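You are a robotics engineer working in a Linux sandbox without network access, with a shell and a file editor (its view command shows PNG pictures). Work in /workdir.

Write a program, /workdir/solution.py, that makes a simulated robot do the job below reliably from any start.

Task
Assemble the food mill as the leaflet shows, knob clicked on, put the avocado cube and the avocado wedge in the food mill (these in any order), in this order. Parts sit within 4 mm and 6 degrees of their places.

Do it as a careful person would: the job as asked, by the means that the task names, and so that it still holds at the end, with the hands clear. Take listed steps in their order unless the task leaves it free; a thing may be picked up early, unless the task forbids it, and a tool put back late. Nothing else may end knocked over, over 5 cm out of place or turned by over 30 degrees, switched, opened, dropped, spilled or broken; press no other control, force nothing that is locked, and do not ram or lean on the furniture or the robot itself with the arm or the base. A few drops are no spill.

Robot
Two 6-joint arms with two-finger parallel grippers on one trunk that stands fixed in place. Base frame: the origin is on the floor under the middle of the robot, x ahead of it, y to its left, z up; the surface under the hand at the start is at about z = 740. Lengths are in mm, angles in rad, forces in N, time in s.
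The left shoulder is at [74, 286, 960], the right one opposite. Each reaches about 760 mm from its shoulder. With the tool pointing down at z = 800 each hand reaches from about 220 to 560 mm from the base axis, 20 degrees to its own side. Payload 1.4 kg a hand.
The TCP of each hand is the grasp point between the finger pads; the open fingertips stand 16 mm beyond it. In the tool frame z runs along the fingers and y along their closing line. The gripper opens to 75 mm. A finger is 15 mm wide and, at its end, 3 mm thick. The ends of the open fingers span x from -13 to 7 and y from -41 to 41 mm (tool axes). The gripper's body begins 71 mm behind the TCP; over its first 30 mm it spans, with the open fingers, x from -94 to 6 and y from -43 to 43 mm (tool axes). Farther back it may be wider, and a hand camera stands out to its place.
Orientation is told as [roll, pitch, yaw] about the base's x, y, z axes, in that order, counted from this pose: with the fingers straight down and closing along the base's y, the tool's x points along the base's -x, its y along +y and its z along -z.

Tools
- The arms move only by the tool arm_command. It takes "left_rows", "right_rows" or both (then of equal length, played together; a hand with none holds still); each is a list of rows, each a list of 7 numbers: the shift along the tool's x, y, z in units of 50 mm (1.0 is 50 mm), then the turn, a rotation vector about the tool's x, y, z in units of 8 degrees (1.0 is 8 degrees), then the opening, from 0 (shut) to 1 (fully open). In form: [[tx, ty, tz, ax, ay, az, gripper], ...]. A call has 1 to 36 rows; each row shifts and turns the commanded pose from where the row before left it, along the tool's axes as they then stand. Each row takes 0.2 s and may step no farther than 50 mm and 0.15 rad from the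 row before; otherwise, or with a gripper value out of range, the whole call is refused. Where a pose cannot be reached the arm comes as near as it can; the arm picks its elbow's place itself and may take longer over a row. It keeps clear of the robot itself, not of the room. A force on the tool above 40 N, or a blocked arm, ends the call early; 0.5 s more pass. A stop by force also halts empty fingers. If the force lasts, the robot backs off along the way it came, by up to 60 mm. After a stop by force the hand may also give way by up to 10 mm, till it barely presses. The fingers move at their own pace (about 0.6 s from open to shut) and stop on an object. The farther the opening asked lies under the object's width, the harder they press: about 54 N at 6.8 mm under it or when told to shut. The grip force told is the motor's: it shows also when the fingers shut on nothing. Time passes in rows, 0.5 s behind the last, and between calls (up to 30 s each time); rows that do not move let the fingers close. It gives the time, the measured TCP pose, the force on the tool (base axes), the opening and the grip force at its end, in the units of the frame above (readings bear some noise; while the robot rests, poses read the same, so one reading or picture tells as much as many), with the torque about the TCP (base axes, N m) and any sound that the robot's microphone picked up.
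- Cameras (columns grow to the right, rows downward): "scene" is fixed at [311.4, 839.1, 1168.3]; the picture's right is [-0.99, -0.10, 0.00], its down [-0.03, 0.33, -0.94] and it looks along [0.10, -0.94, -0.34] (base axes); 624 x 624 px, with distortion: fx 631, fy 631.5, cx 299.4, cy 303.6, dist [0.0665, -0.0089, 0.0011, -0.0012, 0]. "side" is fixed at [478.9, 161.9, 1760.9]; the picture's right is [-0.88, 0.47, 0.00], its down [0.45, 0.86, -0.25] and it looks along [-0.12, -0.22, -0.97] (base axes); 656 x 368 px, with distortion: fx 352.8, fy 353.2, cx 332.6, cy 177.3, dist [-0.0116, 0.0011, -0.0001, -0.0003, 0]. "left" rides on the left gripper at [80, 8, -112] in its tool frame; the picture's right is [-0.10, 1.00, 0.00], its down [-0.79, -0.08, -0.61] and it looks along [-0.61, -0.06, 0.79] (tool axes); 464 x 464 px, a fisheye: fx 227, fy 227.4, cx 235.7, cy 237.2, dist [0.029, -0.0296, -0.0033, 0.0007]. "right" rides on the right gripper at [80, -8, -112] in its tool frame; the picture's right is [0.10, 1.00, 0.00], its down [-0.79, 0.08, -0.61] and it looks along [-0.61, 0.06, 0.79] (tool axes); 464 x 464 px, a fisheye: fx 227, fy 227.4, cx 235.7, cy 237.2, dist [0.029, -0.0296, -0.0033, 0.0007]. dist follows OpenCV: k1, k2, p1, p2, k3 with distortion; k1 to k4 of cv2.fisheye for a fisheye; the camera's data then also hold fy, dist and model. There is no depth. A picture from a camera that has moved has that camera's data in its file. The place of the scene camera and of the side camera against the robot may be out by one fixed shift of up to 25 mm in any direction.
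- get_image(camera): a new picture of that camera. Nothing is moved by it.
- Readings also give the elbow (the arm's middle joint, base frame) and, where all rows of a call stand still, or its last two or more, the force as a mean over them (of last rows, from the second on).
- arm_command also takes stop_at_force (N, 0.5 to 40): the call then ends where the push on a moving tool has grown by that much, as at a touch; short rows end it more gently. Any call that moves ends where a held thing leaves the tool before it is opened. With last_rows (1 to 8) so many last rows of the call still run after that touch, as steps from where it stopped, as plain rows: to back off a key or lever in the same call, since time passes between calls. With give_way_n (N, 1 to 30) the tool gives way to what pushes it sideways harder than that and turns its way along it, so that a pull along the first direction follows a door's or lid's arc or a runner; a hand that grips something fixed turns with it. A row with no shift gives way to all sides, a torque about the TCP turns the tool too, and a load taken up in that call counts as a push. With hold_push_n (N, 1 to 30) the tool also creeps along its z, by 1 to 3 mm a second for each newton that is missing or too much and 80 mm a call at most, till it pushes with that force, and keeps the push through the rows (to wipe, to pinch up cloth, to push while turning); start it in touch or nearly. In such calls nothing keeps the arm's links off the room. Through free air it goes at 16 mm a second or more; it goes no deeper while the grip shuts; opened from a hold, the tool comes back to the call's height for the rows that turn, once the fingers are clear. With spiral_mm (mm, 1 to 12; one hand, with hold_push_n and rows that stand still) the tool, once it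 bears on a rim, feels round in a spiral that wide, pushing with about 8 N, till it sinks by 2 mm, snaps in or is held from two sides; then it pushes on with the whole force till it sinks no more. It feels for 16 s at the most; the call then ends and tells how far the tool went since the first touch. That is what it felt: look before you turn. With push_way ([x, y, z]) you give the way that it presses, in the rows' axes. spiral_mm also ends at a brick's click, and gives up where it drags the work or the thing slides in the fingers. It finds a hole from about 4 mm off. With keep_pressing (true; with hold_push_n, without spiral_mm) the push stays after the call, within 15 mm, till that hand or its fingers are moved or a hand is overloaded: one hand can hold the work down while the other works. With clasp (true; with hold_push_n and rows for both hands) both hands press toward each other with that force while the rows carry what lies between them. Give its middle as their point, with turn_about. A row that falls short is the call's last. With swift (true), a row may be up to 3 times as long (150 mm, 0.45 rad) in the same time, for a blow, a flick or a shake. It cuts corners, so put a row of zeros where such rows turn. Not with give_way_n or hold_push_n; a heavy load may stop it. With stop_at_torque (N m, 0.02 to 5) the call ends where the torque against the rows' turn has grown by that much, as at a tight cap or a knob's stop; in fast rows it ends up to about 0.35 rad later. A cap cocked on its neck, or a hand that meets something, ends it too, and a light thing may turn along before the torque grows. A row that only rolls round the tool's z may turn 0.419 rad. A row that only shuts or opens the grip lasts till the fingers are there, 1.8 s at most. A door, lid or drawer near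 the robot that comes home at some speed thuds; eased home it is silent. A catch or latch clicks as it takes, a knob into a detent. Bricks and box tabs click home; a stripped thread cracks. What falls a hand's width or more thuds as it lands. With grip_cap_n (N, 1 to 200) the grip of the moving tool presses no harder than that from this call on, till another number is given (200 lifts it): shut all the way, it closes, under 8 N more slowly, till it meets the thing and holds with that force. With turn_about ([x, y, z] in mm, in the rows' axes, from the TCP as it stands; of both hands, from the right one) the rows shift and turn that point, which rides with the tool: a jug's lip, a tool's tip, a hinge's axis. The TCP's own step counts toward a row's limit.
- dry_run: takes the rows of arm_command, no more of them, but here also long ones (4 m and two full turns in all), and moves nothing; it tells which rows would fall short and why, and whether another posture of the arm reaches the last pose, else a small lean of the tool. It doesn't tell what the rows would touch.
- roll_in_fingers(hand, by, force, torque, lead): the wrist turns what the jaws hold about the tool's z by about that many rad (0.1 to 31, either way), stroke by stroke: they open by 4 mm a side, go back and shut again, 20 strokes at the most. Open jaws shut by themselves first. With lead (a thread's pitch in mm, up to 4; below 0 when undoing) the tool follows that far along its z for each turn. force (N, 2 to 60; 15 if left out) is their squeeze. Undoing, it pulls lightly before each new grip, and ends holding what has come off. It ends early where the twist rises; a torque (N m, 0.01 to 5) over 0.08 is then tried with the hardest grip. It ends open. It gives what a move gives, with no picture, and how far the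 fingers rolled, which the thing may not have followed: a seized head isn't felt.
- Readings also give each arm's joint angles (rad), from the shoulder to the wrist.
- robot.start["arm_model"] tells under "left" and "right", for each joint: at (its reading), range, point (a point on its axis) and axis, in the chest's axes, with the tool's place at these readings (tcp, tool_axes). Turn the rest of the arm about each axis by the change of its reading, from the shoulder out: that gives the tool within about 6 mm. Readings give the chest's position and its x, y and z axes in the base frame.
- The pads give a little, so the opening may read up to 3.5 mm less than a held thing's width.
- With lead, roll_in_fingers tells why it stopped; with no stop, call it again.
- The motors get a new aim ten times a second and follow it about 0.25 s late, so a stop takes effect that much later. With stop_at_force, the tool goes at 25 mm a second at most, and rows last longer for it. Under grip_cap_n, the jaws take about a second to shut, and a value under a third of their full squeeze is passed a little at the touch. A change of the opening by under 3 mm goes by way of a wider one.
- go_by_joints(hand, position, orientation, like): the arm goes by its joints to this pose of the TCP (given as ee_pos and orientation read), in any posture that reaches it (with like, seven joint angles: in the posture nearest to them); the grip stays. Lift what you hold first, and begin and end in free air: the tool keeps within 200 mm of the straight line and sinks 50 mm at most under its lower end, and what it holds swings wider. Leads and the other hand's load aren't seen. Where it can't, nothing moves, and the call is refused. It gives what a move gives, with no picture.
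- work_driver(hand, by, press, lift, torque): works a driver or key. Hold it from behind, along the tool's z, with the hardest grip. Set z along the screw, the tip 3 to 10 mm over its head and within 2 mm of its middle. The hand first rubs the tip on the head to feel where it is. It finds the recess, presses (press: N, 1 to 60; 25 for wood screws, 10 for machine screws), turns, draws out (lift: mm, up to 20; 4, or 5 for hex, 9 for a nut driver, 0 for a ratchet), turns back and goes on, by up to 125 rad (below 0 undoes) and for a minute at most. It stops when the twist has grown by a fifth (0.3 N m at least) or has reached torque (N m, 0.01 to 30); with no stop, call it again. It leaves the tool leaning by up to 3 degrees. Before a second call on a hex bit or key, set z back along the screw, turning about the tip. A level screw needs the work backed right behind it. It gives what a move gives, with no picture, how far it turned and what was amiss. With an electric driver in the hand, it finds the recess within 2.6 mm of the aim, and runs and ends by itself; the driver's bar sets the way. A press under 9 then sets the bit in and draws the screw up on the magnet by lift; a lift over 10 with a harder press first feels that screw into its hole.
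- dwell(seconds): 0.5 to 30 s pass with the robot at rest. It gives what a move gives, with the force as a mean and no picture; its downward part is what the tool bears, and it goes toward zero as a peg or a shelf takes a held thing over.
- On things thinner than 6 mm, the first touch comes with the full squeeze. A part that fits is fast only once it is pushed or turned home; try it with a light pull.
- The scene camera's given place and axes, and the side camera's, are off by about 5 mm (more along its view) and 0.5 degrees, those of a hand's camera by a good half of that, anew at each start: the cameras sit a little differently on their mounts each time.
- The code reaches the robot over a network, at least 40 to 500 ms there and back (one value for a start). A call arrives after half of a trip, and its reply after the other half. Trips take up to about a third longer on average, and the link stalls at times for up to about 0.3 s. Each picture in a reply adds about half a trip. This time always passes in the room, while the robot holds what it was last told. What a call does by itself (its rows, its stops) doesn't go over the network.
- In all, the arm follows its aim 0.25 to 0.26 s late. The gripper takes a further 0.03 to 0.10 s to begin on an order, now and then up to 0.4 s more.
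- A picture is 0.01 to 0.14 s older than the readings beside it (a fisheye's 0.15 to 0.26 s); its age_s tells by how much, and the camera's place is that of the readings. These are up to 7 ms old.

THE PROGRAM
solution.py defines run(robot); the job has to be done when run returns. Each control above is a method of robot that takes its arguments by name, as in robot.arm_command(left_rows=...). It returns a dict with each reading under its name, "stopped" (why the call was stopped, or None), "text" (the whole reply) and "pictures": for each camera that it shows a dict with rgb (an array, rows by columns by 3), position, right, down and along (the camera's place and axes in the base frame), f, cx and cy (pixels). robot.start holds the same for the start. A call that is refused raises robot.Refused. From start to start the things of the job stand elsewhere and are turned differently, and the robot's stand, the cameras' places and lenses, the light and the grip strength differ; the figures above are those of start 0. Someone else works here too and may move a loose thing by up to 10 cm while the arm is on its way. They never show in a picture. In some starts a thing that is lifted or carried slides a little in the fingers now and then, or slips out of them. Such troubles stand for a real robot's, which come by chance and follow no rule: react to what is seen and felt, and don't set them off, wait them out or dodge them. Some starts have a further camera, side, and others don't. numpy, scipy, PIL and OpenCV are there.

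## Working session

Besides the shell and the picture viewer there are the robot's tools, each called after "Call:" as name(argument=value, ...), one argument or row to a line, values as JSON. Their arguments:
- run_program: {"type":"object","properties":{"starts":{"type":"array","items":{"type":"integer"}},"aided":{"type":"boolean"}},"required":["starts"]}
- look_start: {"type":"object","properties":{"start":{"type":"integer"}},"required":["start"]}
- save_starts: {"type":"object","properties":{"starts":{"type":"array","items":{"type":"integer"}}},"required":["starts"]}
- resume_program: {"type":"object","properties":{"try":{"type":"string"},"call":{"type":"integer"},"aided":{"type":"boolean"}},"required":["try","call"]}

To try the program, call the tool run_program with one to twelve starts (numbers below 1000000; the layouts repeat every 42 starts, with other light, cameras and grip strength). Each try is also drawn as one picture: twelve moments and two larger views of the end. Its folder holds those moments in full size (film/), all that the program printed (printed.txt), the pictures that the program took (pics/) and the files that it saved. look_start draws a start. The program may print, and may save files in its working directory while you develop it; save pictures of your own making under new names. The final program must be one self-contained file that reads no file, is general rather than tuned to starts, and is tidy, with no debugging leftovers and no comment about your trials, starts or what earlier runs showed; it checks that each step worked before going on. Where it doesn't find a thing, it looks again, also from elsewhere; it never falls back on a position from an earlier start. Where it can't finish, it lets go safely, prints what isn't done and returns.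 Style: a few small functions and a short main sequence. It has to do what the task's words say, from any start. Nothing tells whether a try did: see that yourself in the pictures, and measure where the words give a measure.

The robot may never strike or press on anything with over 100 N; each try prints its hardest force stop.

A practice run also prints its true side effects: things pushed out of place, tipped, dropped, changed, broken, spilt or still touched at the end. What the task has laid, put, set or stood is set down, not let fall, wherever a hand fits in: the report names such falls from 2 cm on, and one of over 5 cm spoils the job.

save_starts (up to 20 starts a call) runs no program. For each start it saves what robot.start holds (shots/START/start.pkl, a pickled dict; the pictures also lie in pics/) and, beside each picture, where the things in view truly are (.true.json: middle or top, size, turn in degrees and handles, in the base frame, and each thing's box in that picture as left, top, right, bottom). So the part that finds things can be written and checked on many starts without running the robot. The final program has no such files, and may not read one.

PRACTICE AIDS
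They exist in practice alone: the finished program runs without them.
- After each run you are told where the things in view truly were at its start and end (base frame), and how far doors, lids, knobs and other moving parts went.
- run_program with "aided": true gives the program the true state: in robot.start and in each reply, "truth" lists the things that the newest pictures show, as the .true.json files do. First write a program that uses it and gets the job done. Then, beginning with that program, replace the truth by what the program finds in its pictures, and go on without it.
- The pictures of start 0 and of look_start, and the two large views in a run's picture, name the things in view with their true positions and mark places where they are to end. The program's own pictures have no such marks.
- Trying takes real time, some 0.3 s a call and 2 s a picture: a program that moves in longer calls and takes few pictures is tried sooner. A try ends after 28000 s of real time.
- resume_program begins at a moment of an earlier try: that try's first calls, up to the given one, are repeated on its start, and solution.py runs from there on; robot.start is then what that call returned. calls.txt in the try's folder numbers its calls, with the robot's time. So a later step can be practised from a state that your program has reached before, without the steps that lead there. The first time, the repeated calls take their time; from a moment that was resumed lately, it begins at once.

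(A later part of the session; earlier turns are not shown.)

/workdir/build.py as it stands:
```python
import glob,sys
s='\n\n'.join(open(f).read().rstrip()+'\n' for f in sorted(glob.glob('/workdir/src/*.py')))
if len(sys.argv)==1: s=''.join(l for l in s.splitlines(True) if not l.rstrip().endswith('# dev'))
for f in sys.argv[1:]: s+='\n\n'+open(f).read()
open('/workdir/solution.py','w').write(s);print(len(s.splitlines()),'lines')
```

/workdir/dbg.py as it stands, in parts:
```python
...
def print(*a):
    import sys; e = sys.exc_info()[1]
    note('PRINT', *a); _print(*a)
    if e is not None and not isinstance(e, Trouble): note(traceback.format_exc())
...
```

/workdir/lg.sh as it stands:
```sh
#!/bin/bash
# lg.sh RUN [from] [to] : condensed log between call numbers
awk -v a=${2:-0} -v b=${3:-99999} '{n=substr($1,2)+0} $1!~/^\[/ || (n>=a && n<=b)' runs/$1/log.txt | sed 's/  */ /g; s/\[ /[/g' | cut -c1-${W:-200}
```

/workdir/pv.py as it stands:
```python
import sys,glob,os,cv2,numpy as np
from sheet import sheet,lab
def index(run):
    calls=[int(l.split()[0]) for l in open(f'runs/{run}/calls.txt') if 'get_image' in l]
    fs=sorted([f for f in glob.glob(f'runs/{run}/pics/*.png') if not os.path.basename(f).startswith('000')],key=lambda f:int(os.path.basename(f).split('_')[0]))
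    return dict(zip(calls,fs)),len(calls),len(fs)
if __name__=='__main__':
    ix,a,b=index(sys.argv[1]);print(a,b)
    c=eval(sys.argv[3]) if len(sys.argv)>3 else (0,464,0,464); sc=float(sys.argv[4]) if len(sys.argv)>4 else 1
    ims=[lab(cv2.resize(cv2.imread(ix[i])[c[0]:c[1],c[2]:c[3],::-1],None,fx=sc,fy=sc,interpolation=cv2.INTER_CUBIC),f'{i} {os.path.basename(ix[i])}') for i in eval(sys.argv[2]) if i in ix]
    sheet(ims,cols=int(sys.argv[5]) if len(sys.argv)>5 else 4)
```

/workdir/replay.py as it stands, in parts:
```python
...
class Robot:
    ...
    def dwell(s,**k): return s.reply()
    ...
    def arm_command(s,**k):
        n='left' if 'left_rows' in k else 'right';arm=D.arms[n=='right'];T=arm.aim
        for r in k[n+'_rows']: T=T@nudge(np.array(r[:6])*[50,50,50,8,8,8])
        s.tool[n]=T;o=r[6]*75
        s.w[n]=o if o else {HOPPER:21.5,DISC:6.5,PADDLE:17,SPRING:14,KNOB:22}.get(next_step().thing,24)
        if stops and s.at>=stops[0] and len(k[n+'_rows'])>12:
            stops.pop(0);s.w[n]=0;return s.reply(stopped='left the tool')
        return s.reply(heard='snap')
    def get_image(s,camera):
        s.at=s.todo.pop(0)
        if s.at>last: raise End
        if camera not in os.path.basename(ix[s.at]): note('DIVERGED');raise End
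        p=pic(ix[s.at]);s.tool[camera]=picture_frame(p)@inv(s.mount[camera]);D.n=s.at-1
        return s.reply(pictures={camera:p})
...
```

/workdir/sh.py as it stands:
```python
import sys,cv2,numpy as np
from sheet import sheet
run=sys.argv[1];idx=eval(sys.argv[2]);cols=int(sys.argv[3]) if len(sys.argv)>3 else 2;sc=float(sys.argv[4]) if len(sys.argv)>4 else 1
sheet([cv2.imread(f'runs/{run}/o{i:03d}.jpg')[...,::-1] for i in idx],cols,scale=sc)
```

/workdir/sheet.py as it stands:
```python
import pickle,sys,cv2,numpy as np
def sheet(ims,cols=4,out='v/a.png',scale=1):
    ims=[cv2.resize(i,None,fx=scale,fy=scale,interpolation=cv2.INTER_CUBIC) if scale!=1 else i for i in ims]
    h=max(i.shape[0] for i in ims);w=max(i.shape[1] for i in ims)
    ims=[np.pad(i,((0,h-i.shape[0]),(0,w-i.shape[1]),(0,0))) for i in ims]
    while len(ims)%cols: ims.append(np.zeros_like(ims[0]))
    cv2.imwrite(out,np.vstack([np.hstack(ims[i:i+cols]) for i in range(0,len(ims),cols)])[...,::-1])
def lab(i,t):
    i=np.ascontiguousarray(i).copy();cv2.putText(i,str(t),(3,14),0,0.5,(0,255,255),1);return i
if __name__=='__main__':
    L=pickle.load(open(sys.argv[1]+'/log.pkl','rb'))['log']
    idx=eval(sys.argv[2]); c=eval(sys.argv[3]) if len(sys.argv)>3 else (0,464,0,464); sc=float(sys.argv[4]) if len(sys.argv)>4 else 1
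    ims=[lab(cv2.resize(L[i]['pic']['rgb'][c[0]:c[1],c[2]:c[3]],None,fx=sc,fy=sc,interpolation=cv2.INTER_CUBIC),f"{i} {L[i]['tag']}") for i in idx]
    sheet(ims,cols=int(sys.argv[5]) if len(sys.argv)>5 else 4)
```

View /workdir/runs/041_start325/film.png

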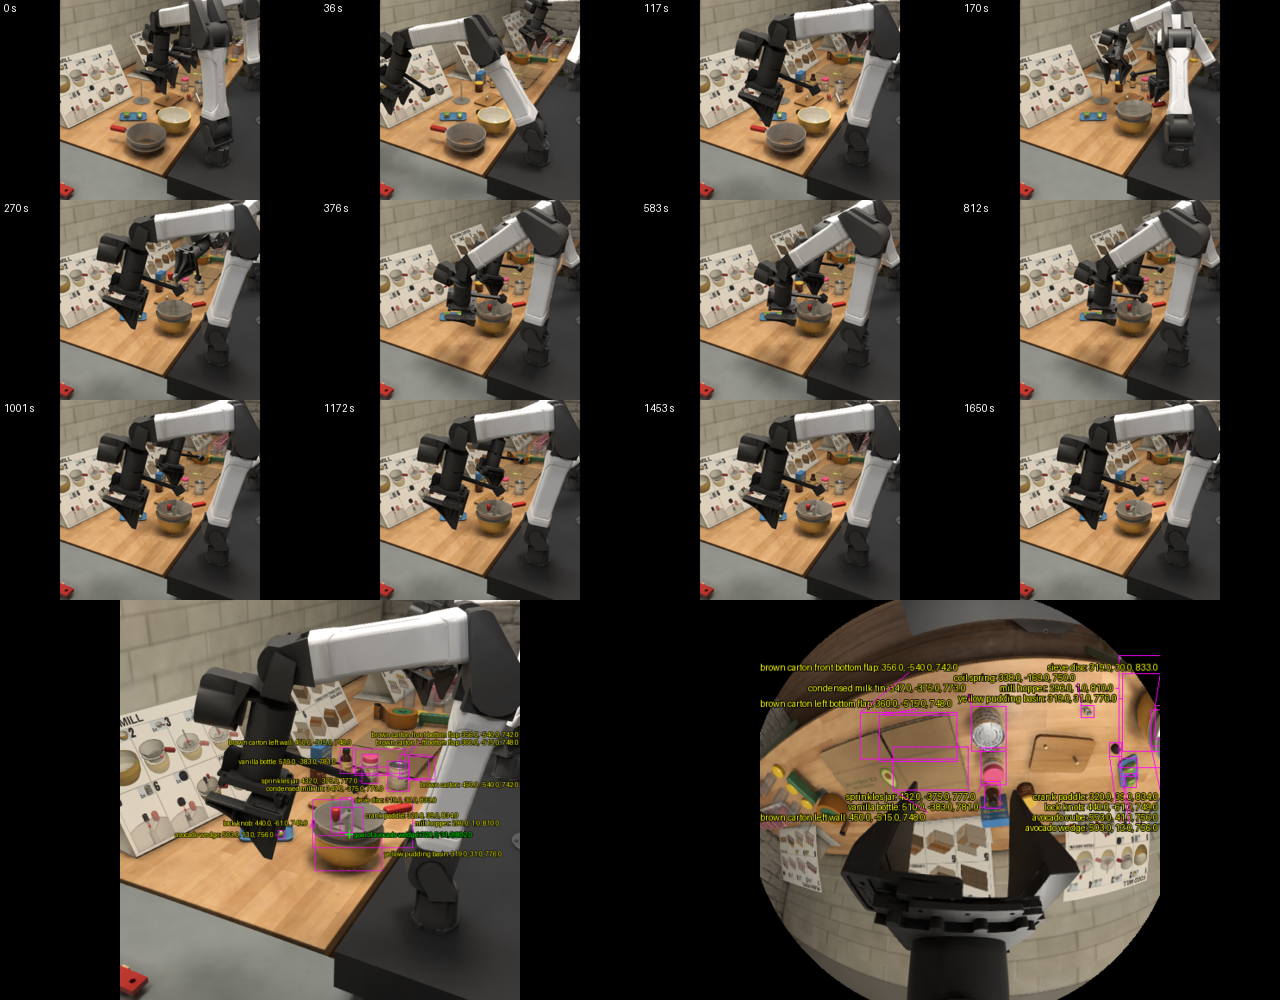

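```bash
cd /workdir && export OMP_NUM_THREADS=1 OPENBLAS_NUM_THREADS=1 && time python3 replay.py 041_start325 330 2>&1 | tail -5; W=220 ./lg.sh rp_041_start325 165 330 | grep -v shift
```

```text
Trouble: the spring does not go home.
Trouble: the spring does not go home.
[172 172s] o23 paddle moved [-0.1 -0.9 2.5] drift [-0.3 -1.4 1.2] [0. 0.1 -0.1] tilt0.6 rel[0.2 0.3 5.5] pad0.00(0)/0.39(200) dis0.00(0)/0.50(71) 
[172 172s] LOWER 0.5
[173 172s] fingers 29.0 0N
[177 177s] o24 paddle moved [0.3 0.1 -1.7] drift [0.2 0.2 0.7] [-0. -0. 0.1] tilt0.4 rel[0.3 0.4 3.9] pad0.42(123)/0.49(229) dis0.37(75)/0.40(71) 
[177 177s] SITS True [0.4 -0.1 -1.1]
[179 177s] fingers 75.0 0N
[181 177s] fingers 75.0 0N
[181 177s] ==== DO spring
[181 177s] GRIP spring right h-60 p15 q[0.2 0.8 1.6 0.7 1.8 1.3] 0.8
[183 177s] approach True right [479. -205.1 780.3] off [0. -0. 0.] trunk 241
[184 184s] best_move spring [0. 0. 0.] 0deg
[184 184s] o25 spring moved [-0.5 0.4 -0.1] drift tilt0.0 z752.1 spr0.62(47) 
[187 187s] o26 spring moved [0.5 0.7 -0.5] drift [0.4 0.5 -0.1] tilt0.0 z751.6 spr0.56(47)/0.59(58) 
[190 190s] o27 spring moved [0.1 -0.2 -0.3] drift [-0. 0.1 -0.1] [-0.1 -0.1 -0. ] tilt0.0 z751.3 spr0.62(47)/0.61(58)/0.50(62) 
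[191 190s] fingers 14 0N
[194 190s] GOAL mill [339.9 31.1 857.4] h50 p15 q[0.9 0.6 1.4 0.9 1.6 -0. ] 0.4
[196 190s] approach True right [337.6 28.4 885.8] off [0. -0. 0.] trunk 139
[198 190s] WATCHER [340.1 213.1 904.3] q[-0. -0. 2.2 0.7 1.1 0.5] room 43
[200 200s] best_move basin [-1.5 0. 0. ] 0deg
[200 200s] best_move spring [-0.3 -0.3 1.4] 0deg
[200 200s] o28 spring moved [-0.4 0.2 0.1] drift [0.4 1.1 -0.7] [-1.3 -0.4 0.3] tilt0.1 rel[-0.3 -3.9 147.1] spr0.50(36)/0.26(32) pad0.50(226)/0.56(182) 
[204 204s] o29 spring moved [-0.3 0.2 -0.1] drift [-0.5 -0. -0.1] [0.2 -0. 0.2] tilt0.4 rel[0.6 1.7 119.9] spr0.38(34)/0.21(29) pad0.47(254)/0.55(183) 
[208 208s] o30 spring moved [-0.5 0.6 -0.1] drift [-0.8 0.4 0.1] [-0. -0. 0.] tilt0.1 rel[0.6 1.8 107.9] spr0.58(35)/0.26(29) pad0.44(252)/0.53(183) 
[212 212s] o31 spring moved [0.1 -0.2 -0. ] drift [0.4 0.1 0.4] [0. 0. -0.] tilt2.4 rel[6.6 6.8 101.3] spr0.38(32)/0.15(26) pad0.41(284)/0.53(184) 
[212 212s] LOWER 25.8
[215 215s] best_move basin [0. -1.5 0. ] 0deg
[215 215s] best_move spring [-0.2 -0.2 1.5] 0deg
[215 215s] o32 spring moved [-0.3 -1.8 -0.2] drift [1.2 -0.3 -0.8] [-0.5 -0.8 0.6] tilt2.2 rel[-5.4 -7.8 134.3] spr0.47(37)/0.54(27) pad0.48(236)/0.52(183) 
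[219 219s] o33 spring moved [0.2 -0.7 -0.1] drift [0.3 -0.6 -0. ] [-0.1 -0.1 0. ] tilt0.3 rel[0.5 0.7 119.8] spr0.40(38)/0.55(25) pad0.46(260)/0.50(182) 
[223 223s] o34 spring moved [-0.5 -0.2 0.2] drift [-0.5 -0.2 0.1] [0.1 0. -0. ] tilt0.5 rel[0.6 0.7 110.6] spr0.46(36)/0.48(24) pad0.44(259)/0.48(183) 
[228 228s] o35 spring moved [0.5 -0.3 0.2] drift [0.5 -0.3 0.4] [-0.1 -0. 0. ] tilt0.1 rel[-0.4 -0.8 95. ] spr0.39(38)/0.36(21) pad0.40(260)/0.47(185) 
[228 228s] LOWER 19.5
[231 231s] best_move basin [0. 0. 0.] 0deg
[231 231s] best_move spring [1.2 1.4 -1.1] 0deg
[231 231s] o36 spring moved [0.1 -1. 0.2] drift [1.3 0.3 -0.7] [-0.5 -0.5 0.6] tilt0.0 rel[0.6 1.6 131.8] spr0.46(38)/0.43(26) pad0.51(245)/0.54(181) 
[235 235s] o37 spring moved [-0.5 -0.2 0. ] drift [-0.4 -0.1 -0.1] [0.1 -0. 0.1] tilt0.7 rel[0.6 0.6 122.5] spr0.37(38)/0.50(27) pad0.46(256)/0.52(184) 
[239 239s] o38 spring moved [-0.2 0.1 -0.2] drift [-0.1 0.3 0.1] [0.1 -0. 0.1] tilt0.5 rel[0.5 0.7 109.4] spr0.44(38)/0.45(24) pad0.44(264)/0.51(184) 
[244 244s] o39 spring moved [-0. -0.2 0.5] drift [-0.1 -0.3 0.3] [-0.1 -0.1 0. ] tilt0.6 rel[-0.1 -0.6 94.6] spr0.38(38)/0.34(21) pad0.46(265)/0.52(185) 
[244 244s] LOWER 19.1
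[245 244s] PRINT Trouble: the spring does not go home.
[248 244s] fingers 75.0 0N
[251 244s] travel right [290. -400. 1000.] off [0. 0. 0.] 0.0deg
[270 268s] fingers 75.0 0N
[270 268s] find hopper 0.55 [313.7 0.6 811.8] t1 
[270 268s] ==== DO spring
[270 268s] GOAL mill [337.7 30.9 857.8] h50 p15 q[0.9 0.6 1.4 0.9 1.6 -0. ] 0.4
[272 268s] approach True right [338.1 31.2 882.6] off [-0. -0. -0.] trunk 138
[274 268s] WATCHER [337.9 212.9 904.6] q[-0. -0. 2.3 0.7 1.1 0.5] room 39
[276 276s] best_move basin [0. -1.5 0. ] 0deg
[276 276s] best_move spring [-0.2 -0.3 1.5] 0deg
[276 276s] o40 spring moved [1.1 -0.2 -1. ] drift [1.1 -0. -0. ] [-0.7 -1. 0. ] tilt0.5 rel[0.3 -2.2 146.7] spr0.54(37)/0.29(25) pad0.49(229)/0.54(184) 
[280 280s] o41 spring moved [0. -0.4 0.4] drift [-0.2 -0.7 0.2] [-0. -0. -0.] tilt0.5 rel[-1. 0.4 113.3] spr0.44(38)/0.55(23) pad0.46(252)/0.56(182) 
[284 284s] o42 spring moved [-0.2 -0.1 -0.3] drift [-0.1 0. -0. ] [0. 0. -0.1] tilt0.4 rel[0.4 1.2 110.6] spr0.37(38)/0.49(23) pad0.45(263)/0.54(186) 
[288 288s] o43 spring moved [-0.6 0.1 0.4] drift [-0.5 0.1 0.4] [-0.1 -0. -0. ] tilt0.5 rel[0.5 1.6 101.1] spr0.34(38)/0.32(25) pad0.44(265)/0.56(184) 
[288 288s] LOWER 25.7
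[291 291s] best_move basin [0. 0. 0.] 0deg
[291 291s] best_move spring [1.2 1.4 -1.1] 0deg
[291 291s] o44 spring moved [-0.2 -1.3 -0.7] drift [0.6 -0.3 -1.4] [-0.4 -0.9 0.2] tilt0.4 rel[0.3 1.7 136.7] spr0.49(37)/0.37(28) pad0.49(241)/0.57(184) 
[295 295s] o45 spring moved [-0.6 -0.4 0.7] drift [-0.3 0. 0.5] [-0. -0. -0.] tilt0.2 rel[-0.3 1.2 120.6] spr0.39(38)/0.55(25) pad0.49(259)/0.55(183) 
[299 299s] o46 spring moved [-0.5 -0.2 0.1] drift [-0.5 -0.1 0. ] [-0.1 -0.1 0. ] tilt0.3 rel[-0.4 1.1 109.5] spr0.49(39)/0.50(24) pad0.47(259)/0.54(183) 
[303 303s] o47 spring moved [-0.4 0.2 0.2] drift [-0.4 0.1 0.2] [0.1 0.1 -0.1] tilt0.3 rel[0.9 1.8 101. ] spr0.35(38)/0.30(22) pad0.48(265)/0.56(182) 
[303 303s] LOWER 25.5
[306 306s] best_move basin [0. 0. 0.] 0deg
[306 306s] best_move spring [0.9 1.1 0.4] 0deg
[306 306s] o48 spring moved [0. -1.3 -1.8] drift [0.6 -0.5 -1.2] [-0.5 -1. 0.1] tilt0.5 rel[-0.1 0.5 133.3] spr0.45(37)/0.35(27) pad0.49(241)/0.55(185) 
[310 310s] o49 spring moved [-0.8 -0.4 0.2] drift [-0.5 -0.1 0.1] [0. -0. -0.] tilt0.2 rel[-0.7 0.9 121.3] spr0.37(38)/0.49(25) pad0.48(256)/0.57(184) 
[314 314s] o50 spring moved [-0.3 0. -0.2] drift [-0.2 0.1 0.1] [-0. -0. -0.] tilt0.1 rel[0.4 2. 109.7] spr0.36(39)/0.42(25) pad0.47(261)/0.55(185) 
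[319 319s] o51 spring moved [0.3 -0.6 0.3] drift [0.2 -0.7 0.1] [-0. -0. 0.] tilt0.3 rel[-0.2 -0.2 94.6] spr0.34(39)/0.26(21) pad0.45(266)/0.55(187) 
[319 319s] LOWER 19.1
[320 319s] PRINT Trouble: the spring does not go home.
[323 319s] fingers 75.0 0N
[326 319s] travel right [290. -400. 1000.] off [0. 0. 0.] 0.0deg
real	1m0.225s
user	0m57.842s
sys	0m3.082s
```

```bash
cd /workdir && python3 sh.py rp_041_start325 [28,30,31,34,35,39] 2 0.9
```

```text
(no output)
```

View /workdir/v/a.png

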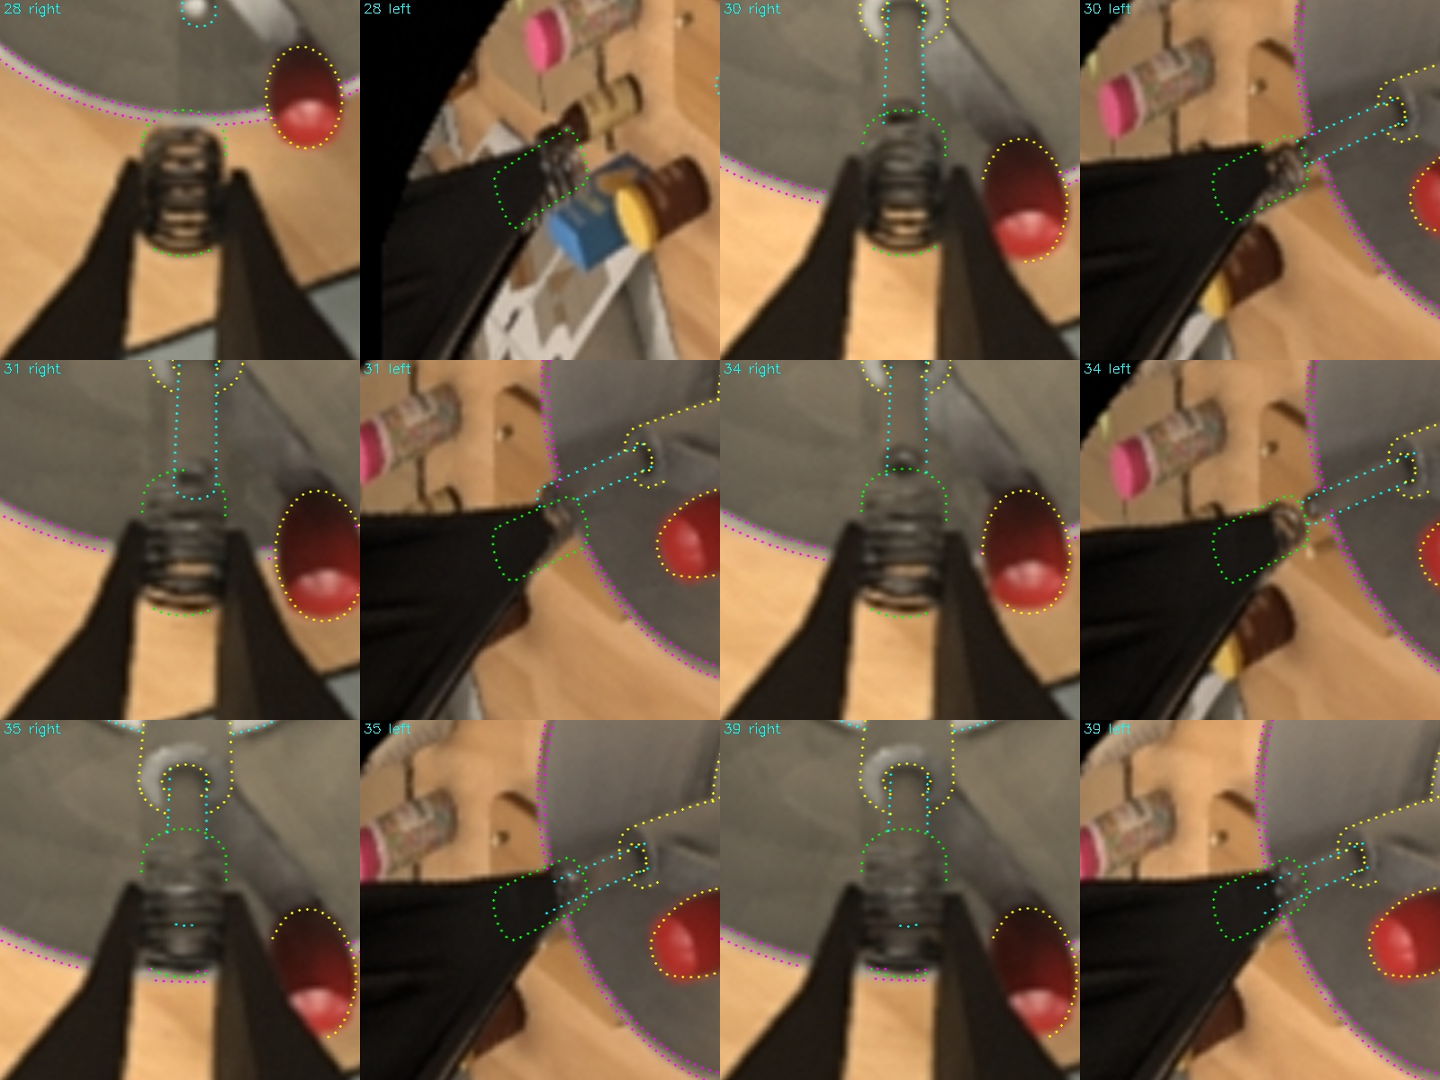

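```bash
cd /workdir && echo "SURVEY_SHIFTS = SURVEY_SHIFTS[:2]" > short.py && python3 build.py dbg.py short.py
```

```text
1854 lines
```

Call:
run_program(
  starts=[325],
  aided=true,
)

```text
start 325: the program ran to its end; ended at 614 s after 379 calls; force stops 0; side effects: avocado wedge was let fall 3 cm into its place; picture: runs/042_start325/film.png
truly, at the start (base frame, mm): yellow pudding basin middle [319.0, 31.0, 776.0], turned -1.0 degrees; mill hopper middle [396.0, 209.0, 774.0], turned 7.0 degrees; sieve disc middle [580.0, -141.0, 793.0], turned -91.0 degrees; crank paddle middle [319.0, -255.0, 767.0], turned 3.0 degrees; coil spring middle [462.0, -206.0, 762.0], turned 160.0 degrees; lock knob middle [440.0, -61.0, 749.0], turned 155.0 degrees; avocado cube middle [553.0, 41.0, 756.0], turned -157.0 degrees; food mill top [358.0, 205.0, 765.0], turned -83.0 degrees; avocado wedge middle [503.0, 13.0, 756.0], turned -145.0 degrees; oak peg board middle [453.0, -209.0, 757.0], turned -98.0 degrees; condensed milk tin middle [347.0, -375.0, 773.0], turned -90.0 degrees; blue tasting dish middle [528.0, 27.0, 744.0], turned -151.0 degrees; sprinkles jar middle [432.0, -375.0, 777.0], turned -90.0 degrees; chocolate tub middle [557.0, -297.0, 767.0], turned -90.0 degrees; vanilla bottle middle [510.0, -383.0, 781.0], turned -90.0 degrees; wafer box middle [590.0, -383.0, 780.0], turned -90.0 degrees
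truly, at the end (base frame, mm): yellow pudding basin middle [320.0, 30.0, 776.0], turned 0.0 degrees; mill hopper middle [296.0, 1.0, 810.0], turned -130.0 degrees; sieve disc middle [321.0, 31.0, 833.0], turned -21.0 degrees; crank paddle middle [321.0, 39.0, 834.0], turned 91.0 degrees; coil spring middle [322.0, 31.0, 865.0], turned -88.0 degrees; lock knob middle [321.0, 31.0, 885.0], turned 174.0 degrees; avocado cube middle [329.0, -6.0, 807.0], turned -80.0 degrees; food mill top [321.0, 30.0, 802.0], turned 140.0 degrees; avocado wedge middle [296.0, 27.0, 800.0], turned -159.0 degrees; condensed milk tin middle [347.0, -375.0, 773.0], turned -90.0 degrees; sprinkles jar middle [432.0, -375.0, 777.0], turned -90.0 degrees; brown carton left bottom flap middle [360.0, -515.0, 748.0], turned to 0.0 degrees (shut 90.0, open 0.0); brown carton front bottom flap middle [356.0, -540.0, 742.0], turned to 0.0 degrees (shut 90.0, open 0.0); vanilla bottle middle [510.0, -383.0, 781.0], turned -90.0 degrees; brown carton left wall middle [450.0, -515.0, 748.0], turned to 2.0 degrees (shut 90.0, open 0.0); brown carton middle [450.0, -540.0, 742.0], turned -90.0 degrees
truly, parts that move: brown carton left bottom flap turns from 90 (shut) to 0 (open) degrees: 0 at the start, 0 to 0 on the way, 0 at the end; brown carton front bottom flap turns from 90 (shut) to 0 (open) degrees: 0 at the start, 0 to 0 on the way, 0 at the end; brown carton left wall turns from 90 (shut) to 0 (open) degrees: 2 at the start, 2 to 2 on the way, 2 at the end; brown carton left top flap turns from 90 (shut) to 0 (open) degrees: 0 at the start, 0 to 0 on the way, 0 at the end
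The mill is assembled and both pieces of avocado are in it.
```

```bash
cd /workdir && grep -n "==== DO" runs/042_start325/log.txt; W=230 ./lg.sh 042_start325 181 225; echo; W=230 ./lg.sh 042_start325 285 335
```

```text
16:[44 92s] ==== DO hopper
60:[89 182s] ==== DO disc
109:[141 249s] ==== DO paddle
156:[190 320s] ==== DO spring
197:[233 379s] ==== DO knob
244:[283 444s] ==== DO avocado wedge
289:[331 530s] ==== DO avocado cube
[181 301s] o25 paddle moved [1. -2.5 0.4] drift [1.3 -1.7 -0.1] [-0. -0.2 0. ] tilt0.5 rel[1.2 -2.8 0.3] pad0.00(0)/0.53(188) dis0.00(0)/0.23(101) T[320. 39. 835.] y91 t1
[181 301s] LOWER -4.7
[182 303s] fingers 28.3 0.0N
[183 305s] shift [0.9 0.1 0.1] z848.7 lag[-1.9 -0.9 -2.5] F[-0.1 0.3 -2.2] w28.3
[184 307s] shift [-1.3 -1.9 0.9] z907.6 lag[-2.4 -2.2 -3.5] F[-0.4 -0.1 -2.1] w28.3
[186 307s] o26 paddle moved [-1.1 1.2 2.7] drift [-1.8 -5.8 2.8] [-0. -0.2 0.1] tilt0.9 rel[-0.2 -0.8 2.9] pad0.41(120)/0.53(228) dis0.26(75)/0.30(73) T[320. 39. 834.] y90 t1
[186 307s] SITS True [-0.6 -1.1 -2.1]
[188 313s] fingers 74.9 0.0N
[190 320s] fingers 74.7 0.0N
[190 320s] ==== DO spring
[190 320s] GRIP spring right h-61 p15 q[0.2 0.8 1.5 0.7 1.8 1.3] 0.8
[192 324s] approach True right [479.9 -205.9 779.5] off [-0.3 -0.3 3.5] trunk 244
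[193 324s] best_move spring [0. 0. 0.] 0deg
[193 324s] o27 spring moved [-0.6 -0.3 -0.2] drift tilt0.0 z751.2 spr0.61(48) T[462. -206. 762.] y160 t0
[194 326s] shift [2.2 -0.8 0.4] z817.8 lag[1.3 -0.6 3.7] F[-1. -0.8 0.8] w30.0
[195 328s] shift [0.7 -0.1 -0.7] z796.6 lag[1.8 -0.8 3.1] F[0.1 -0.3 0.9] w30.0
[196 328s] o28 spring moved [0.5 0.3 -0.3] drift [0.3 0.3 -0. ] tilt0.0 z750.9 spr0.61(47)/0.48(60) T[462. -206. 762.] y160 t0
[197 330s] shift [0.1 -0.6 0.3] z787.3 lag[1.3 -0.8 3.2] F[0.2 0.6 1. ] w30.0
[198 331s] shift [-0. 0.2 0.5] z779.5 lag[1.2 -0.8 3.8] F[0. -0.1 1.4] w30.0
[199 331s] o29 spring moved [-0.1 -0.2 -0.9] drift [-0.2 0.2 -0.2] [-0.2 -0.2 0.1] tilt0.0 z750.1 spr0.62(47)/0.54(59)/0.42(62) T[462. -206. 762.] y160 t0
[200 334s] fingers 14.1 17.2N
[201 335s] shift [-2.3 -0.9 -5.7] z781.1 lag[-2.3 -2. -4.4] F[-1.6 -0.6 -1.2] w14.1
[202 337s] shift [0. 0.2 0.7] z791.8 lag[-2.2 -1.8 -3.8] F[0.4 0. -1.5] w14.1
[203 338s] shift [-0.2 -0.3 -0.7] z801.1 lag[-2.3 -2.1 -4.5] F[-0.5 0.3 -1.7] w14.1
[203 338s] GOAL mill [341.1 30.5 859. ] h50 p15 q[0.9 0.6 1.4 0.9 1.6 -0. ] 0.5
[205 344s] approach True right [338.7 27.7 885.7] off [-0.2 -1.1 -3.5] trunk 140
[207 348s] WATCHER [343.1 216.4 906.8] q[-0. -0. 2.2 0.7 1.1 0.5] room 46
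[209 348s] best_move basin [-1.5 0. 0. ] 0deg
[209 348s] best_move spring [-0.2 -0.3 1.5] 0deg
[209 348s] o30 spring moved [0.3 -0.1 0.3] drift [1. 0.5 -0.3] [-1.7 -0.2 1.2] tilt0.7 rel[2.1 -2.8 143. ] spr0.50(32)/0.42(30) pad0.40(230)/0.58(176) T[323. 29. 935.] y-89 t1
[210 350s] shift [-0.3 0.2 1.7] z940.8 lag[-0.2 -1.1 -1.7] F[3. 2.4 1.7] w14.1
[211 352s] shift [-0.7 1.3 0. ] z928.1 lag[-1.1 0.1 -1.8] F[2.5 3.2 0.9] w14.1
[213 352s] o31 spring moved [-0.5 0.4 -0. ] drift [-0.7 0.1 0.2] [-0. -0.2 0.2] tilt0.5 rel[-0.3 1.9 119.9] spr0.40(34)/0.42(24) pad0.41(249)/0.55(179) T[320. 34. 912.] y-88 t1
[214 353s] shift [-1. 0.7 2.7] z925.0 lag[-1.5 0.3 0.8] F[1. 0.7 0.7] w14.1
[215 354s] shift [-0.2 0.3 0.8] z919.1 lag[-1.8 0.6 1.5] F[1.4 2.2 1.4] w14.1
[217 354s] o32 spring moved [-0.7 0.6 -0.1] drift [-0.8 0.5 0.1] [-0.1 -0. 0. ] tilt0.3 rel[0.1 0.9 110.9] spr0.42(34)/0.39(26) pad0.41(253)/0.54(176) T[321. 32. 903.] y-88 t0
[218 356s] shift [0.2 0.7 1.1] z912.3 lag[-1. 0.7 2.8] F[0.6 0.5 1.2] w14.1
[219 357s] shift [-0.4 -0.6 -0.2] z903.7 lag[-1.5 0. 2.6] F[-0.6 -0.2 0.3] w14.1
[220 359s] shift [0.2 -0.1 -0.5] z896.2 lag[-1.3 -0.2 2.2] F[0.5 1.5 0.9] w14.1
[221 360s] shift [0.2 -0. 0. ] z889.3 lag[-1.3 -0.2 2.3] F[0.2 0.5 1.6] w14.1
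[222 361s] shift [0.5 0.2 0. ] z882.0 lag[-0.9 -0.1 2.4] F[0.3 0.3 1. ] w14.1
[224 361s] o33 spring moved [-0.6 -0.8 -0.3] drift [-0.3 -0.3 0.2] [-0.1 -0.1 0. ] tilt0.1 rel[0.8 -0.5 73.1] spr0.39(29)/0.28(21) pad0.40(256)/0.59(169) T[322. 31. 866.] y-89 t0
[224 361s] LOWER -2.4
[225 363s] fingers 26.1 0.1N

[285 452s] approach True left [515. 21.5 765.6] off [0.8 1.3 3.5] trunk 257
[286 452s] best_move avocado wedge [0. 0. 0.] 0deg
[286 452s] o44 avocado wedge moved [-0.4 0.4 -0.1] drift tilt0.0 z742.3 avo0.65(83) T[503. 13. 756.] y-145 t0
[287 454s] shift [0.8 1.7 0.4] z808.0 lag[1.9 2.6 3.9] F[0.3 0.1 1. ] w60.1
[288 455s] shift [1.1 -1.1 0.3] z787.8 lag[3. 1.7 4.2] F[-0.1 0.9 0.6] w60.1
[289 455s] o45 avocado wedge moved [-0.4 0.1 -0.1] drift [-0.2 -0. -0.1] tilt0.0 z742.1 avo0.64(83)/0.60(92) T[503. 13. 756.] y-145 t0
[290 457s] shift [-0.2 -0.9 -0.1] z773.3 lag[3. 0.7 4.1] F[0. 0.6 1.1] w60.1
[291 458s] shift [-1.1 -0.3 1.4] z766.9 lag[1.9 0.4 5.6] F[-0.2 0.4 2.9] w60.1
[292 458s] o46 avocado wedge moved [-0. -0.1 -0.1] drift [-0.1 0. -0.1] [-0. -0. -0.] tilt0.0 z742.0 avo0.65(83)/0.59(92)/0.42(93) T[503. 13. 756.] y-145 t0
[293 463s] fingers 23.6 13.3N
[294 464s] shift [-2.6 0.6 -8.3] z763.9 lag[-1.4 1.3 -7.1] F[2.3 -1.2 -1.7] w23.6
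[295 465s] shift [-1. 0.6 -0.3] z773.6 lag[-2.4 1.9 -7.4] F[-0.6 0.3 -1.6] w23.6
[296 467s] shift [0.3 0.4 0.6] z784.2 lag[-2. 2.3 -6.9] F[0.2 -0.4 -1.4] w23.6
[296 467s] GOAL mill [307.4 10.1 825.6] h-67 p13 q[1. 0.4 1.9 0.6 1.8 -0.2] 5.2
[298 472s] approach True left [299.6 13.2 847.8] off [0.8 0.9 0.2] trunk 68
[300 477s] WATCHER [350.1 -127. 966.1] q[0.2 -0.2 2.4 0.3 1. 0.9] room 26
[302 477s] best_move basin [0. 0. 0.] 0deg
[302 477s] best_move avocado wedge [0. 0. 0.] 0deg
[302 477s] o47 avocado wedge moved [0.9 0.9 -0.7] drift [1.2 -0. -1.5] [0.5 0. 0.7] tilt21.9 rel[-29.2 -15.7 149.1] avo0.31(61)/0.36(59) kno0.72(62)/0.81(50) T[290. 9. 943.] y-153 t22
[303 479s] shift [0.7 1.1 1.7] z941.8 lag[1.5 2.4 1.9] F[0.1 0.1 0.9] w23.6
[304 481s] shift [0.1 -0.5 -0.1] z929.1 lag[1.5 2. 1.9] F[0.5 -0.7 1. ] w23.6
[306 481s] o48 avocado wedge moved [0.4 0.4 -0.5] drift [0.3 0.4 -0.1] [-0.1 -0. 0. ] tilt21.7 rel[-31. -20.5 124. ] avo0.42(60)/0.44(53) kno0.70(69)/0.35(27) T[288. 5. 919.] y-153 t22
[307 482s] shift [-0.3 0. -0.3] z923.3 lag[1.4 1.6 1.9] F[1. -0.8 0.8] w23.6
[308 483s] shift [-1. 0.1 -2. ] z917.6 lag[0.5 1.8 0.1] F[-1.3 3. -0.8] w23.6
[310 483s] o49 avocado wedge moved [-0. -0.1 -0. ] drift [-0.1 0. 0.1] [-0. -0.1 0. ] tilt21.9 rel[-32.4 -19.9 112.5] avo0.44(60)/0.40(49) kno0.69(71)/0.79(24) T[287. 5. 908.] y-153 t22
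[311 485s] shift [-0.8 -1.1 -0.8] z909.6 lag[-0.1 0.6 -0.4] F[1.3 -2. 0.7] w23.6
[312 486s] shift [0.1 -0.7 1.7] z902.9 lag[0. -0.1 1.2] F[-0.5 -0.2 0.9] w23.6
[313 488s] shift [0.3 0.5 -0.9] z891.1 lag[0.3 0.4 0.4] F[-1.7 1.7 0.5] w23.6
[314 489s] shift [-1.1 -1.4 -0.1] z882.6 lag[-0.8 -0.8 0.4] F[0.8 -1.7 0.3] w23.6
[315 490s] shift [0.2 -0.1 1. ] z874.4 lag[-0.6 -0.9 1.4] F[-0.7 -0.2 0.8] w23.6
[316 492s] shift [0.4 0.3 0.2] z864.4 lag[-0.3 -0.6 1.7] F[-0.2 -0.5 1.1] w23.6
[317 493s] shift [-0.2 0.3 -0.2] z854.7 lag[-0.5 -0.3 1.5] F[-0.8 0.7 1. ] w23.6
[318 495s] shift [-0.2 -0.5 -0.1] z845.6 lag[-0.7 -0.7 1.5] F[-0. -0.7 1.4] w23.6
[320 495s] o50 avocado wedge moved [-0.8 0.4 0.7] drift [-0.8 0.4 0.7] [-0.1 -0.1 -0. ] tilt21.9 rel[-32.2 -20.3 40.9] avo0.42(60)/0.00(0) kno0.58(93)/0.00(0) T[287. 5. 836.] y-153 t22
[320 495s] LOWER -1.4
[321 497s] MOVED avocado wedge [9. 22. -36.]
[321 497s] fingers 35.9 0.1N
[322 498s] shift [-0.7 2.2 -4.6] z852.7 lag[-1.6 1.8 -4. ] F[-0.7 0.5 -1.8] w35.9
[323 500s] shift [0.6 -0.7 0.2] z882.5 lag[-0.8 0.8 -3.9] F[0.5 -1. -0.8] w35.9
[325 505s] fingers 74.5 0.0N
[327 513s] fingers 75.1 0.1N
[329 520s] GREEN True [313.3 20.9 803. ] T[296. 27. 800.] y-159 t12
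[331 530s] fingers 75.1 0.0N
[331 530s] ==== DO avocado cube
[331 530s] GRIP avocado cube right h23 p40 q[0.6 1.1 1.1 0.2 1.7 0.2] 1.3
[333 536s] approach True right [566.6 38. 765. ] off [0.1 0.1 5.6] trunk 258
[334 536s] best_move avocado cube [-0.9 -0.2 -1.2] 0deg
[334 536s] o51 avocado cube moved [0.4 0. 0.2] drift tilt0.0 z741.8 avo0.45(91) T[553. 41. 756.] y-157 t0
[335 538s] shift [-0.1 0.8 -1.9] z804.1 lag[-0.1 1. 3.4] F[1.3 1. 0.3] w45.5
```

```bash
cd /workdir && cat > y1.py <<'E'
from pv import *
ia=index('041_start325')[0]; ib=index('042_start325')[0]
print([k for k in ia if 180<k<215],[k for k in ib if 190<k<225])
def cr(f,c,r,t):
    im=cv2.imread(f)[...,::-1]; M=np.array([[200/r,0,200-200/r*c[0]],[0,200/r,200-200/r*c[1]]])
    return lab(cv2.warpAffine(im,M,(400,400),flags=cv2.INTER_CUBIC),t)
import pickle
ims=[]
for ix,cs in((ia,(190,199,200,204)),(ib,(199,208,209,213))):
    for c in cs:
        ims.append(cr(ix[c],(236,250) if 'right' in ix[c] else (150,170),45 if 'right' in ix[c] else 100,f'{c}'))
sheet(ims,cols=4)
E
python3 y1.py
```

```text
[184, 187, 190, 199, 200, 203, 204, 207, 208, 211, 212, 214] [193, 196, 199, 208, 209, 212, 213, 216, 217, 223, 224]
```

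View /workdir/v/a.png

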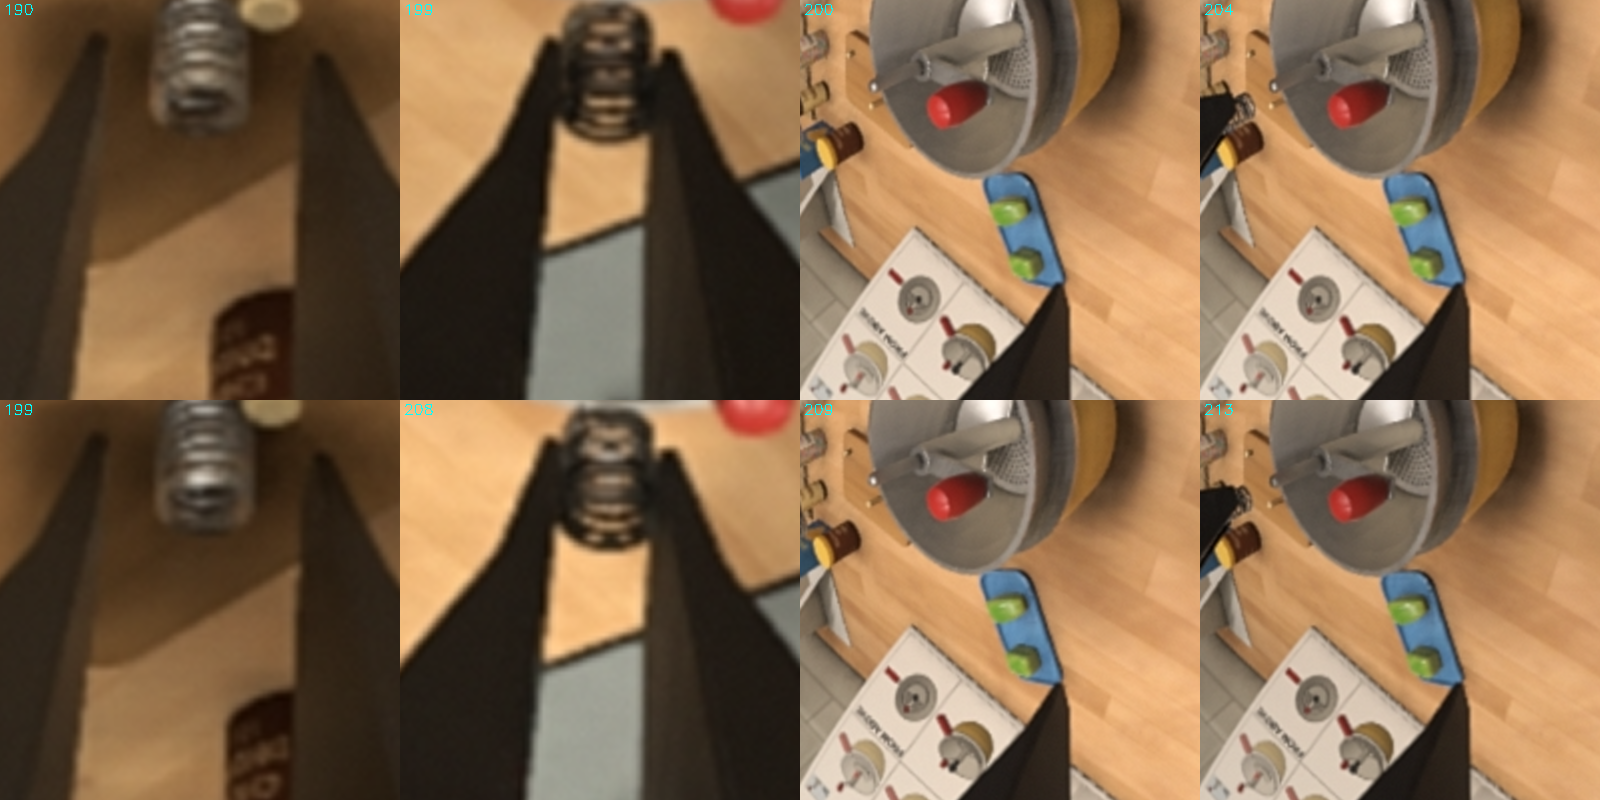

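```bash
cd /workdir && cat > solution.py <<'E'
def run(robot):
    for cam in ('left','right'):
        r = robot.get_image(camera=cam)
    for t in r['truth']:
        if t['name'] in ('coil spring','sieve disc','crank paddle'): print({k:t[k] for k in t if k not in ('box','boxes')})
    r = robot.dwell(seconds=0.5)
    print({k:v for k,v in r.items() if k.startswith('right')})
E
```

```text
(no output)
```

Call:
resume_program(
  try="041_start325",
  call=228,
  aided=true,
)

```text
start 325: the program ran to its end; ended at 367 s after 3 calls; force stops 0; side effects: mill spring is still touched; picture: runs/043_start325/film.png
truly, at the start (base frame, mm): yellow pudding basin middle [319.0, 31.0, 776.0], turned -1.0 degrees; mill hopper middle [396.0, 209.0, 774.0], turned 7.0 degrees; sieve disc middle [580.0, -141.0, 793.0], turned -91.0 degrees; crank paddle middle [319.0, -255.0, 767.0], turned 3.0 degrees; coil spring middle [462.0, -206.0, 762.0], turned 160.0 degrees; lock knob middle [440.0, -61.0, 749.0], turned 155.0 degrees; avocado cube middle [553.0, 41.0, 756.0], turned -157.0 degrees; food mill top [358.0, 205.0, 765.0], turned -83.0 degrees; avocado wedge middle [503.0, 13.0, 756.0], turned -145.0 degrees; oak peg board middle [453.0, -209.0, 757.0], turned -98.0 degrees; condensed milk tin middle [347.0, -375.0, 773.0], turned -90.0 degrees; blue tasting dish middle [528.0, 27.0, 744.0], turned -151.0 degrees; sprinkles jar middle [432.0, -375.0, 777.0], turned -90.0 degrees; chocolate tub middle [557.0, -297.0, 767.0], turned -90.0 degrees; vanilla bottle middle [510.0, -383.0, 781.0], turned -90.0 degrees; wafer box middle [590.0, -383.0, 780.0], turned -90.0 degrees
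truly, at the end (base frame, mm): yellow pudding basin middle [319.0, 31.0, 776.0], turned -1.0 degrees; mill hopper middle [296.0, 1.0, 810.0], turned -129.0 degrees; sieve disc middle [319.0, 29.0, 833.0], turned -15.0 degrees; crank paddle middle [320.0, 38.0, 834.0], turned 90.0 degrees; coil spring middle [321.0, 31.0, 886.0], turned -112.0 degrees; lock knob middle [440.0, -61.0, 749.0], turned 155.0 degrees; avocado cube middle [553.0, 41.0, 756.0], turned -157.0 degrees; food mill top [320.0, 30.0, 802.0], turned 141.0 degrees; avocado wedge middle [503.0, 13.0, 756.0], turned -145.0 degrees; blue tasting dish middle [528.0, 27.0, 744.0], turned -151.0 degrees; oak peg board middle [453.0, -209.0, 757.0], turned -98.0 degrees; churn bridge middle [555.0, 533.0, 759.0], turned 0.0 degrees; bridge rest middle [555.0, 533.0, 747.0], turned 0.0 degrees; condensed milk tin middle [347.0, -375.0, 773.0], turned -90.0 degrees; chocolate tub middle [557.0, -297.0, 767.0], turned -90.0 degrees; sprinkles jar middle [432.0, -375.0, 777.0], turned -90.0 degrees
truly, parts that move: brown carton left bottom flap turns from 90 (shut) to 0 (open) degrees: 0 at the start, 0 to 0 on the way, 0 at the end; brown carton front bottom flap turns from 90 (shut) to 0 (open) degrees: 0 at the start, 0 to 0 on the way, 0 at the end; brown carton left wall turns from 90 (shut) to 0 (open) degrees: 2 at the start, 2 to 2 on the way, 2 at the end; brown carton left top flap turns from 90 (shut) to 0 (open) degrees: 0 at the start, 0 to 0 on the way, 0 at the end
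{'name': 'sieve disc', 'centre': [319.0, 29.0, 833.0], 'size': [89.0, 89.0, 106.0], 'yaw': -15.0, 'tilt': 0, 'foot_top_z': [780.0, 886.0]}
{'name': 'crank paddle', 'centre': [320.0, 38.0, 834.0], 'size': [100.0, 83.0, 97.0], 'yaw': 90.0, 'tilt': 1, 'foot_top_z': [784.0, 883.0]}
{'name': 'coil spring', 'centre': [321.0, 31.0, 886.0], 'size': [15.0, 15.0, 20.0], 'yaw': -112.0, 'tilt': 21, 'foot_top_z': [873.0, 898.0]}
{'right_ee_pos': [323.5, 19.2, 898.6], 'right_orientation': [-0.026, -0.204, 0.872], 'right_wrist_force': [0.0, 0.1, 2.5], 'right_mean force': [0.26, 0.09, 3.39], 'right_torque': [0.0, 0.06, 0.02], 'right_width': 13.7, 'right_finger_force': 16.9, 'right_joint angles': [0.892, 0.557, 0.0, 1.417, 0.965, 1.602, 0.019], 'right_elbow': [160.8, -177.4, 1186.8]}
```

```bash
cd /workdir && cat > solution.py <<'E'
import numpy as np
from scipy.spatial.transform import Rotation as R
def run(robot):
    r = robot.dwell(seconds=0.5)
    M = R.from_euler('xyz', r['right_orientation']).as_matrix() @ np.diag([-1,1,-1])
    d = (M.T @ [0,0,-4/50]).tolist()
    for i in range(8):
        a = robot.arm_command(right_rows=[d+[0,0,0,0],[0]*7,[0]*7])
        r = robot.get_image(camera='left')
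        print(a['right_ee_pos'],a['right_wrist_force'],a['right_width'],[(t['centre'],t['tilt']) for t in r['truth'] if t['name'] in ('coil spring','sieve disc')])
E
```

```text
(no output)
```

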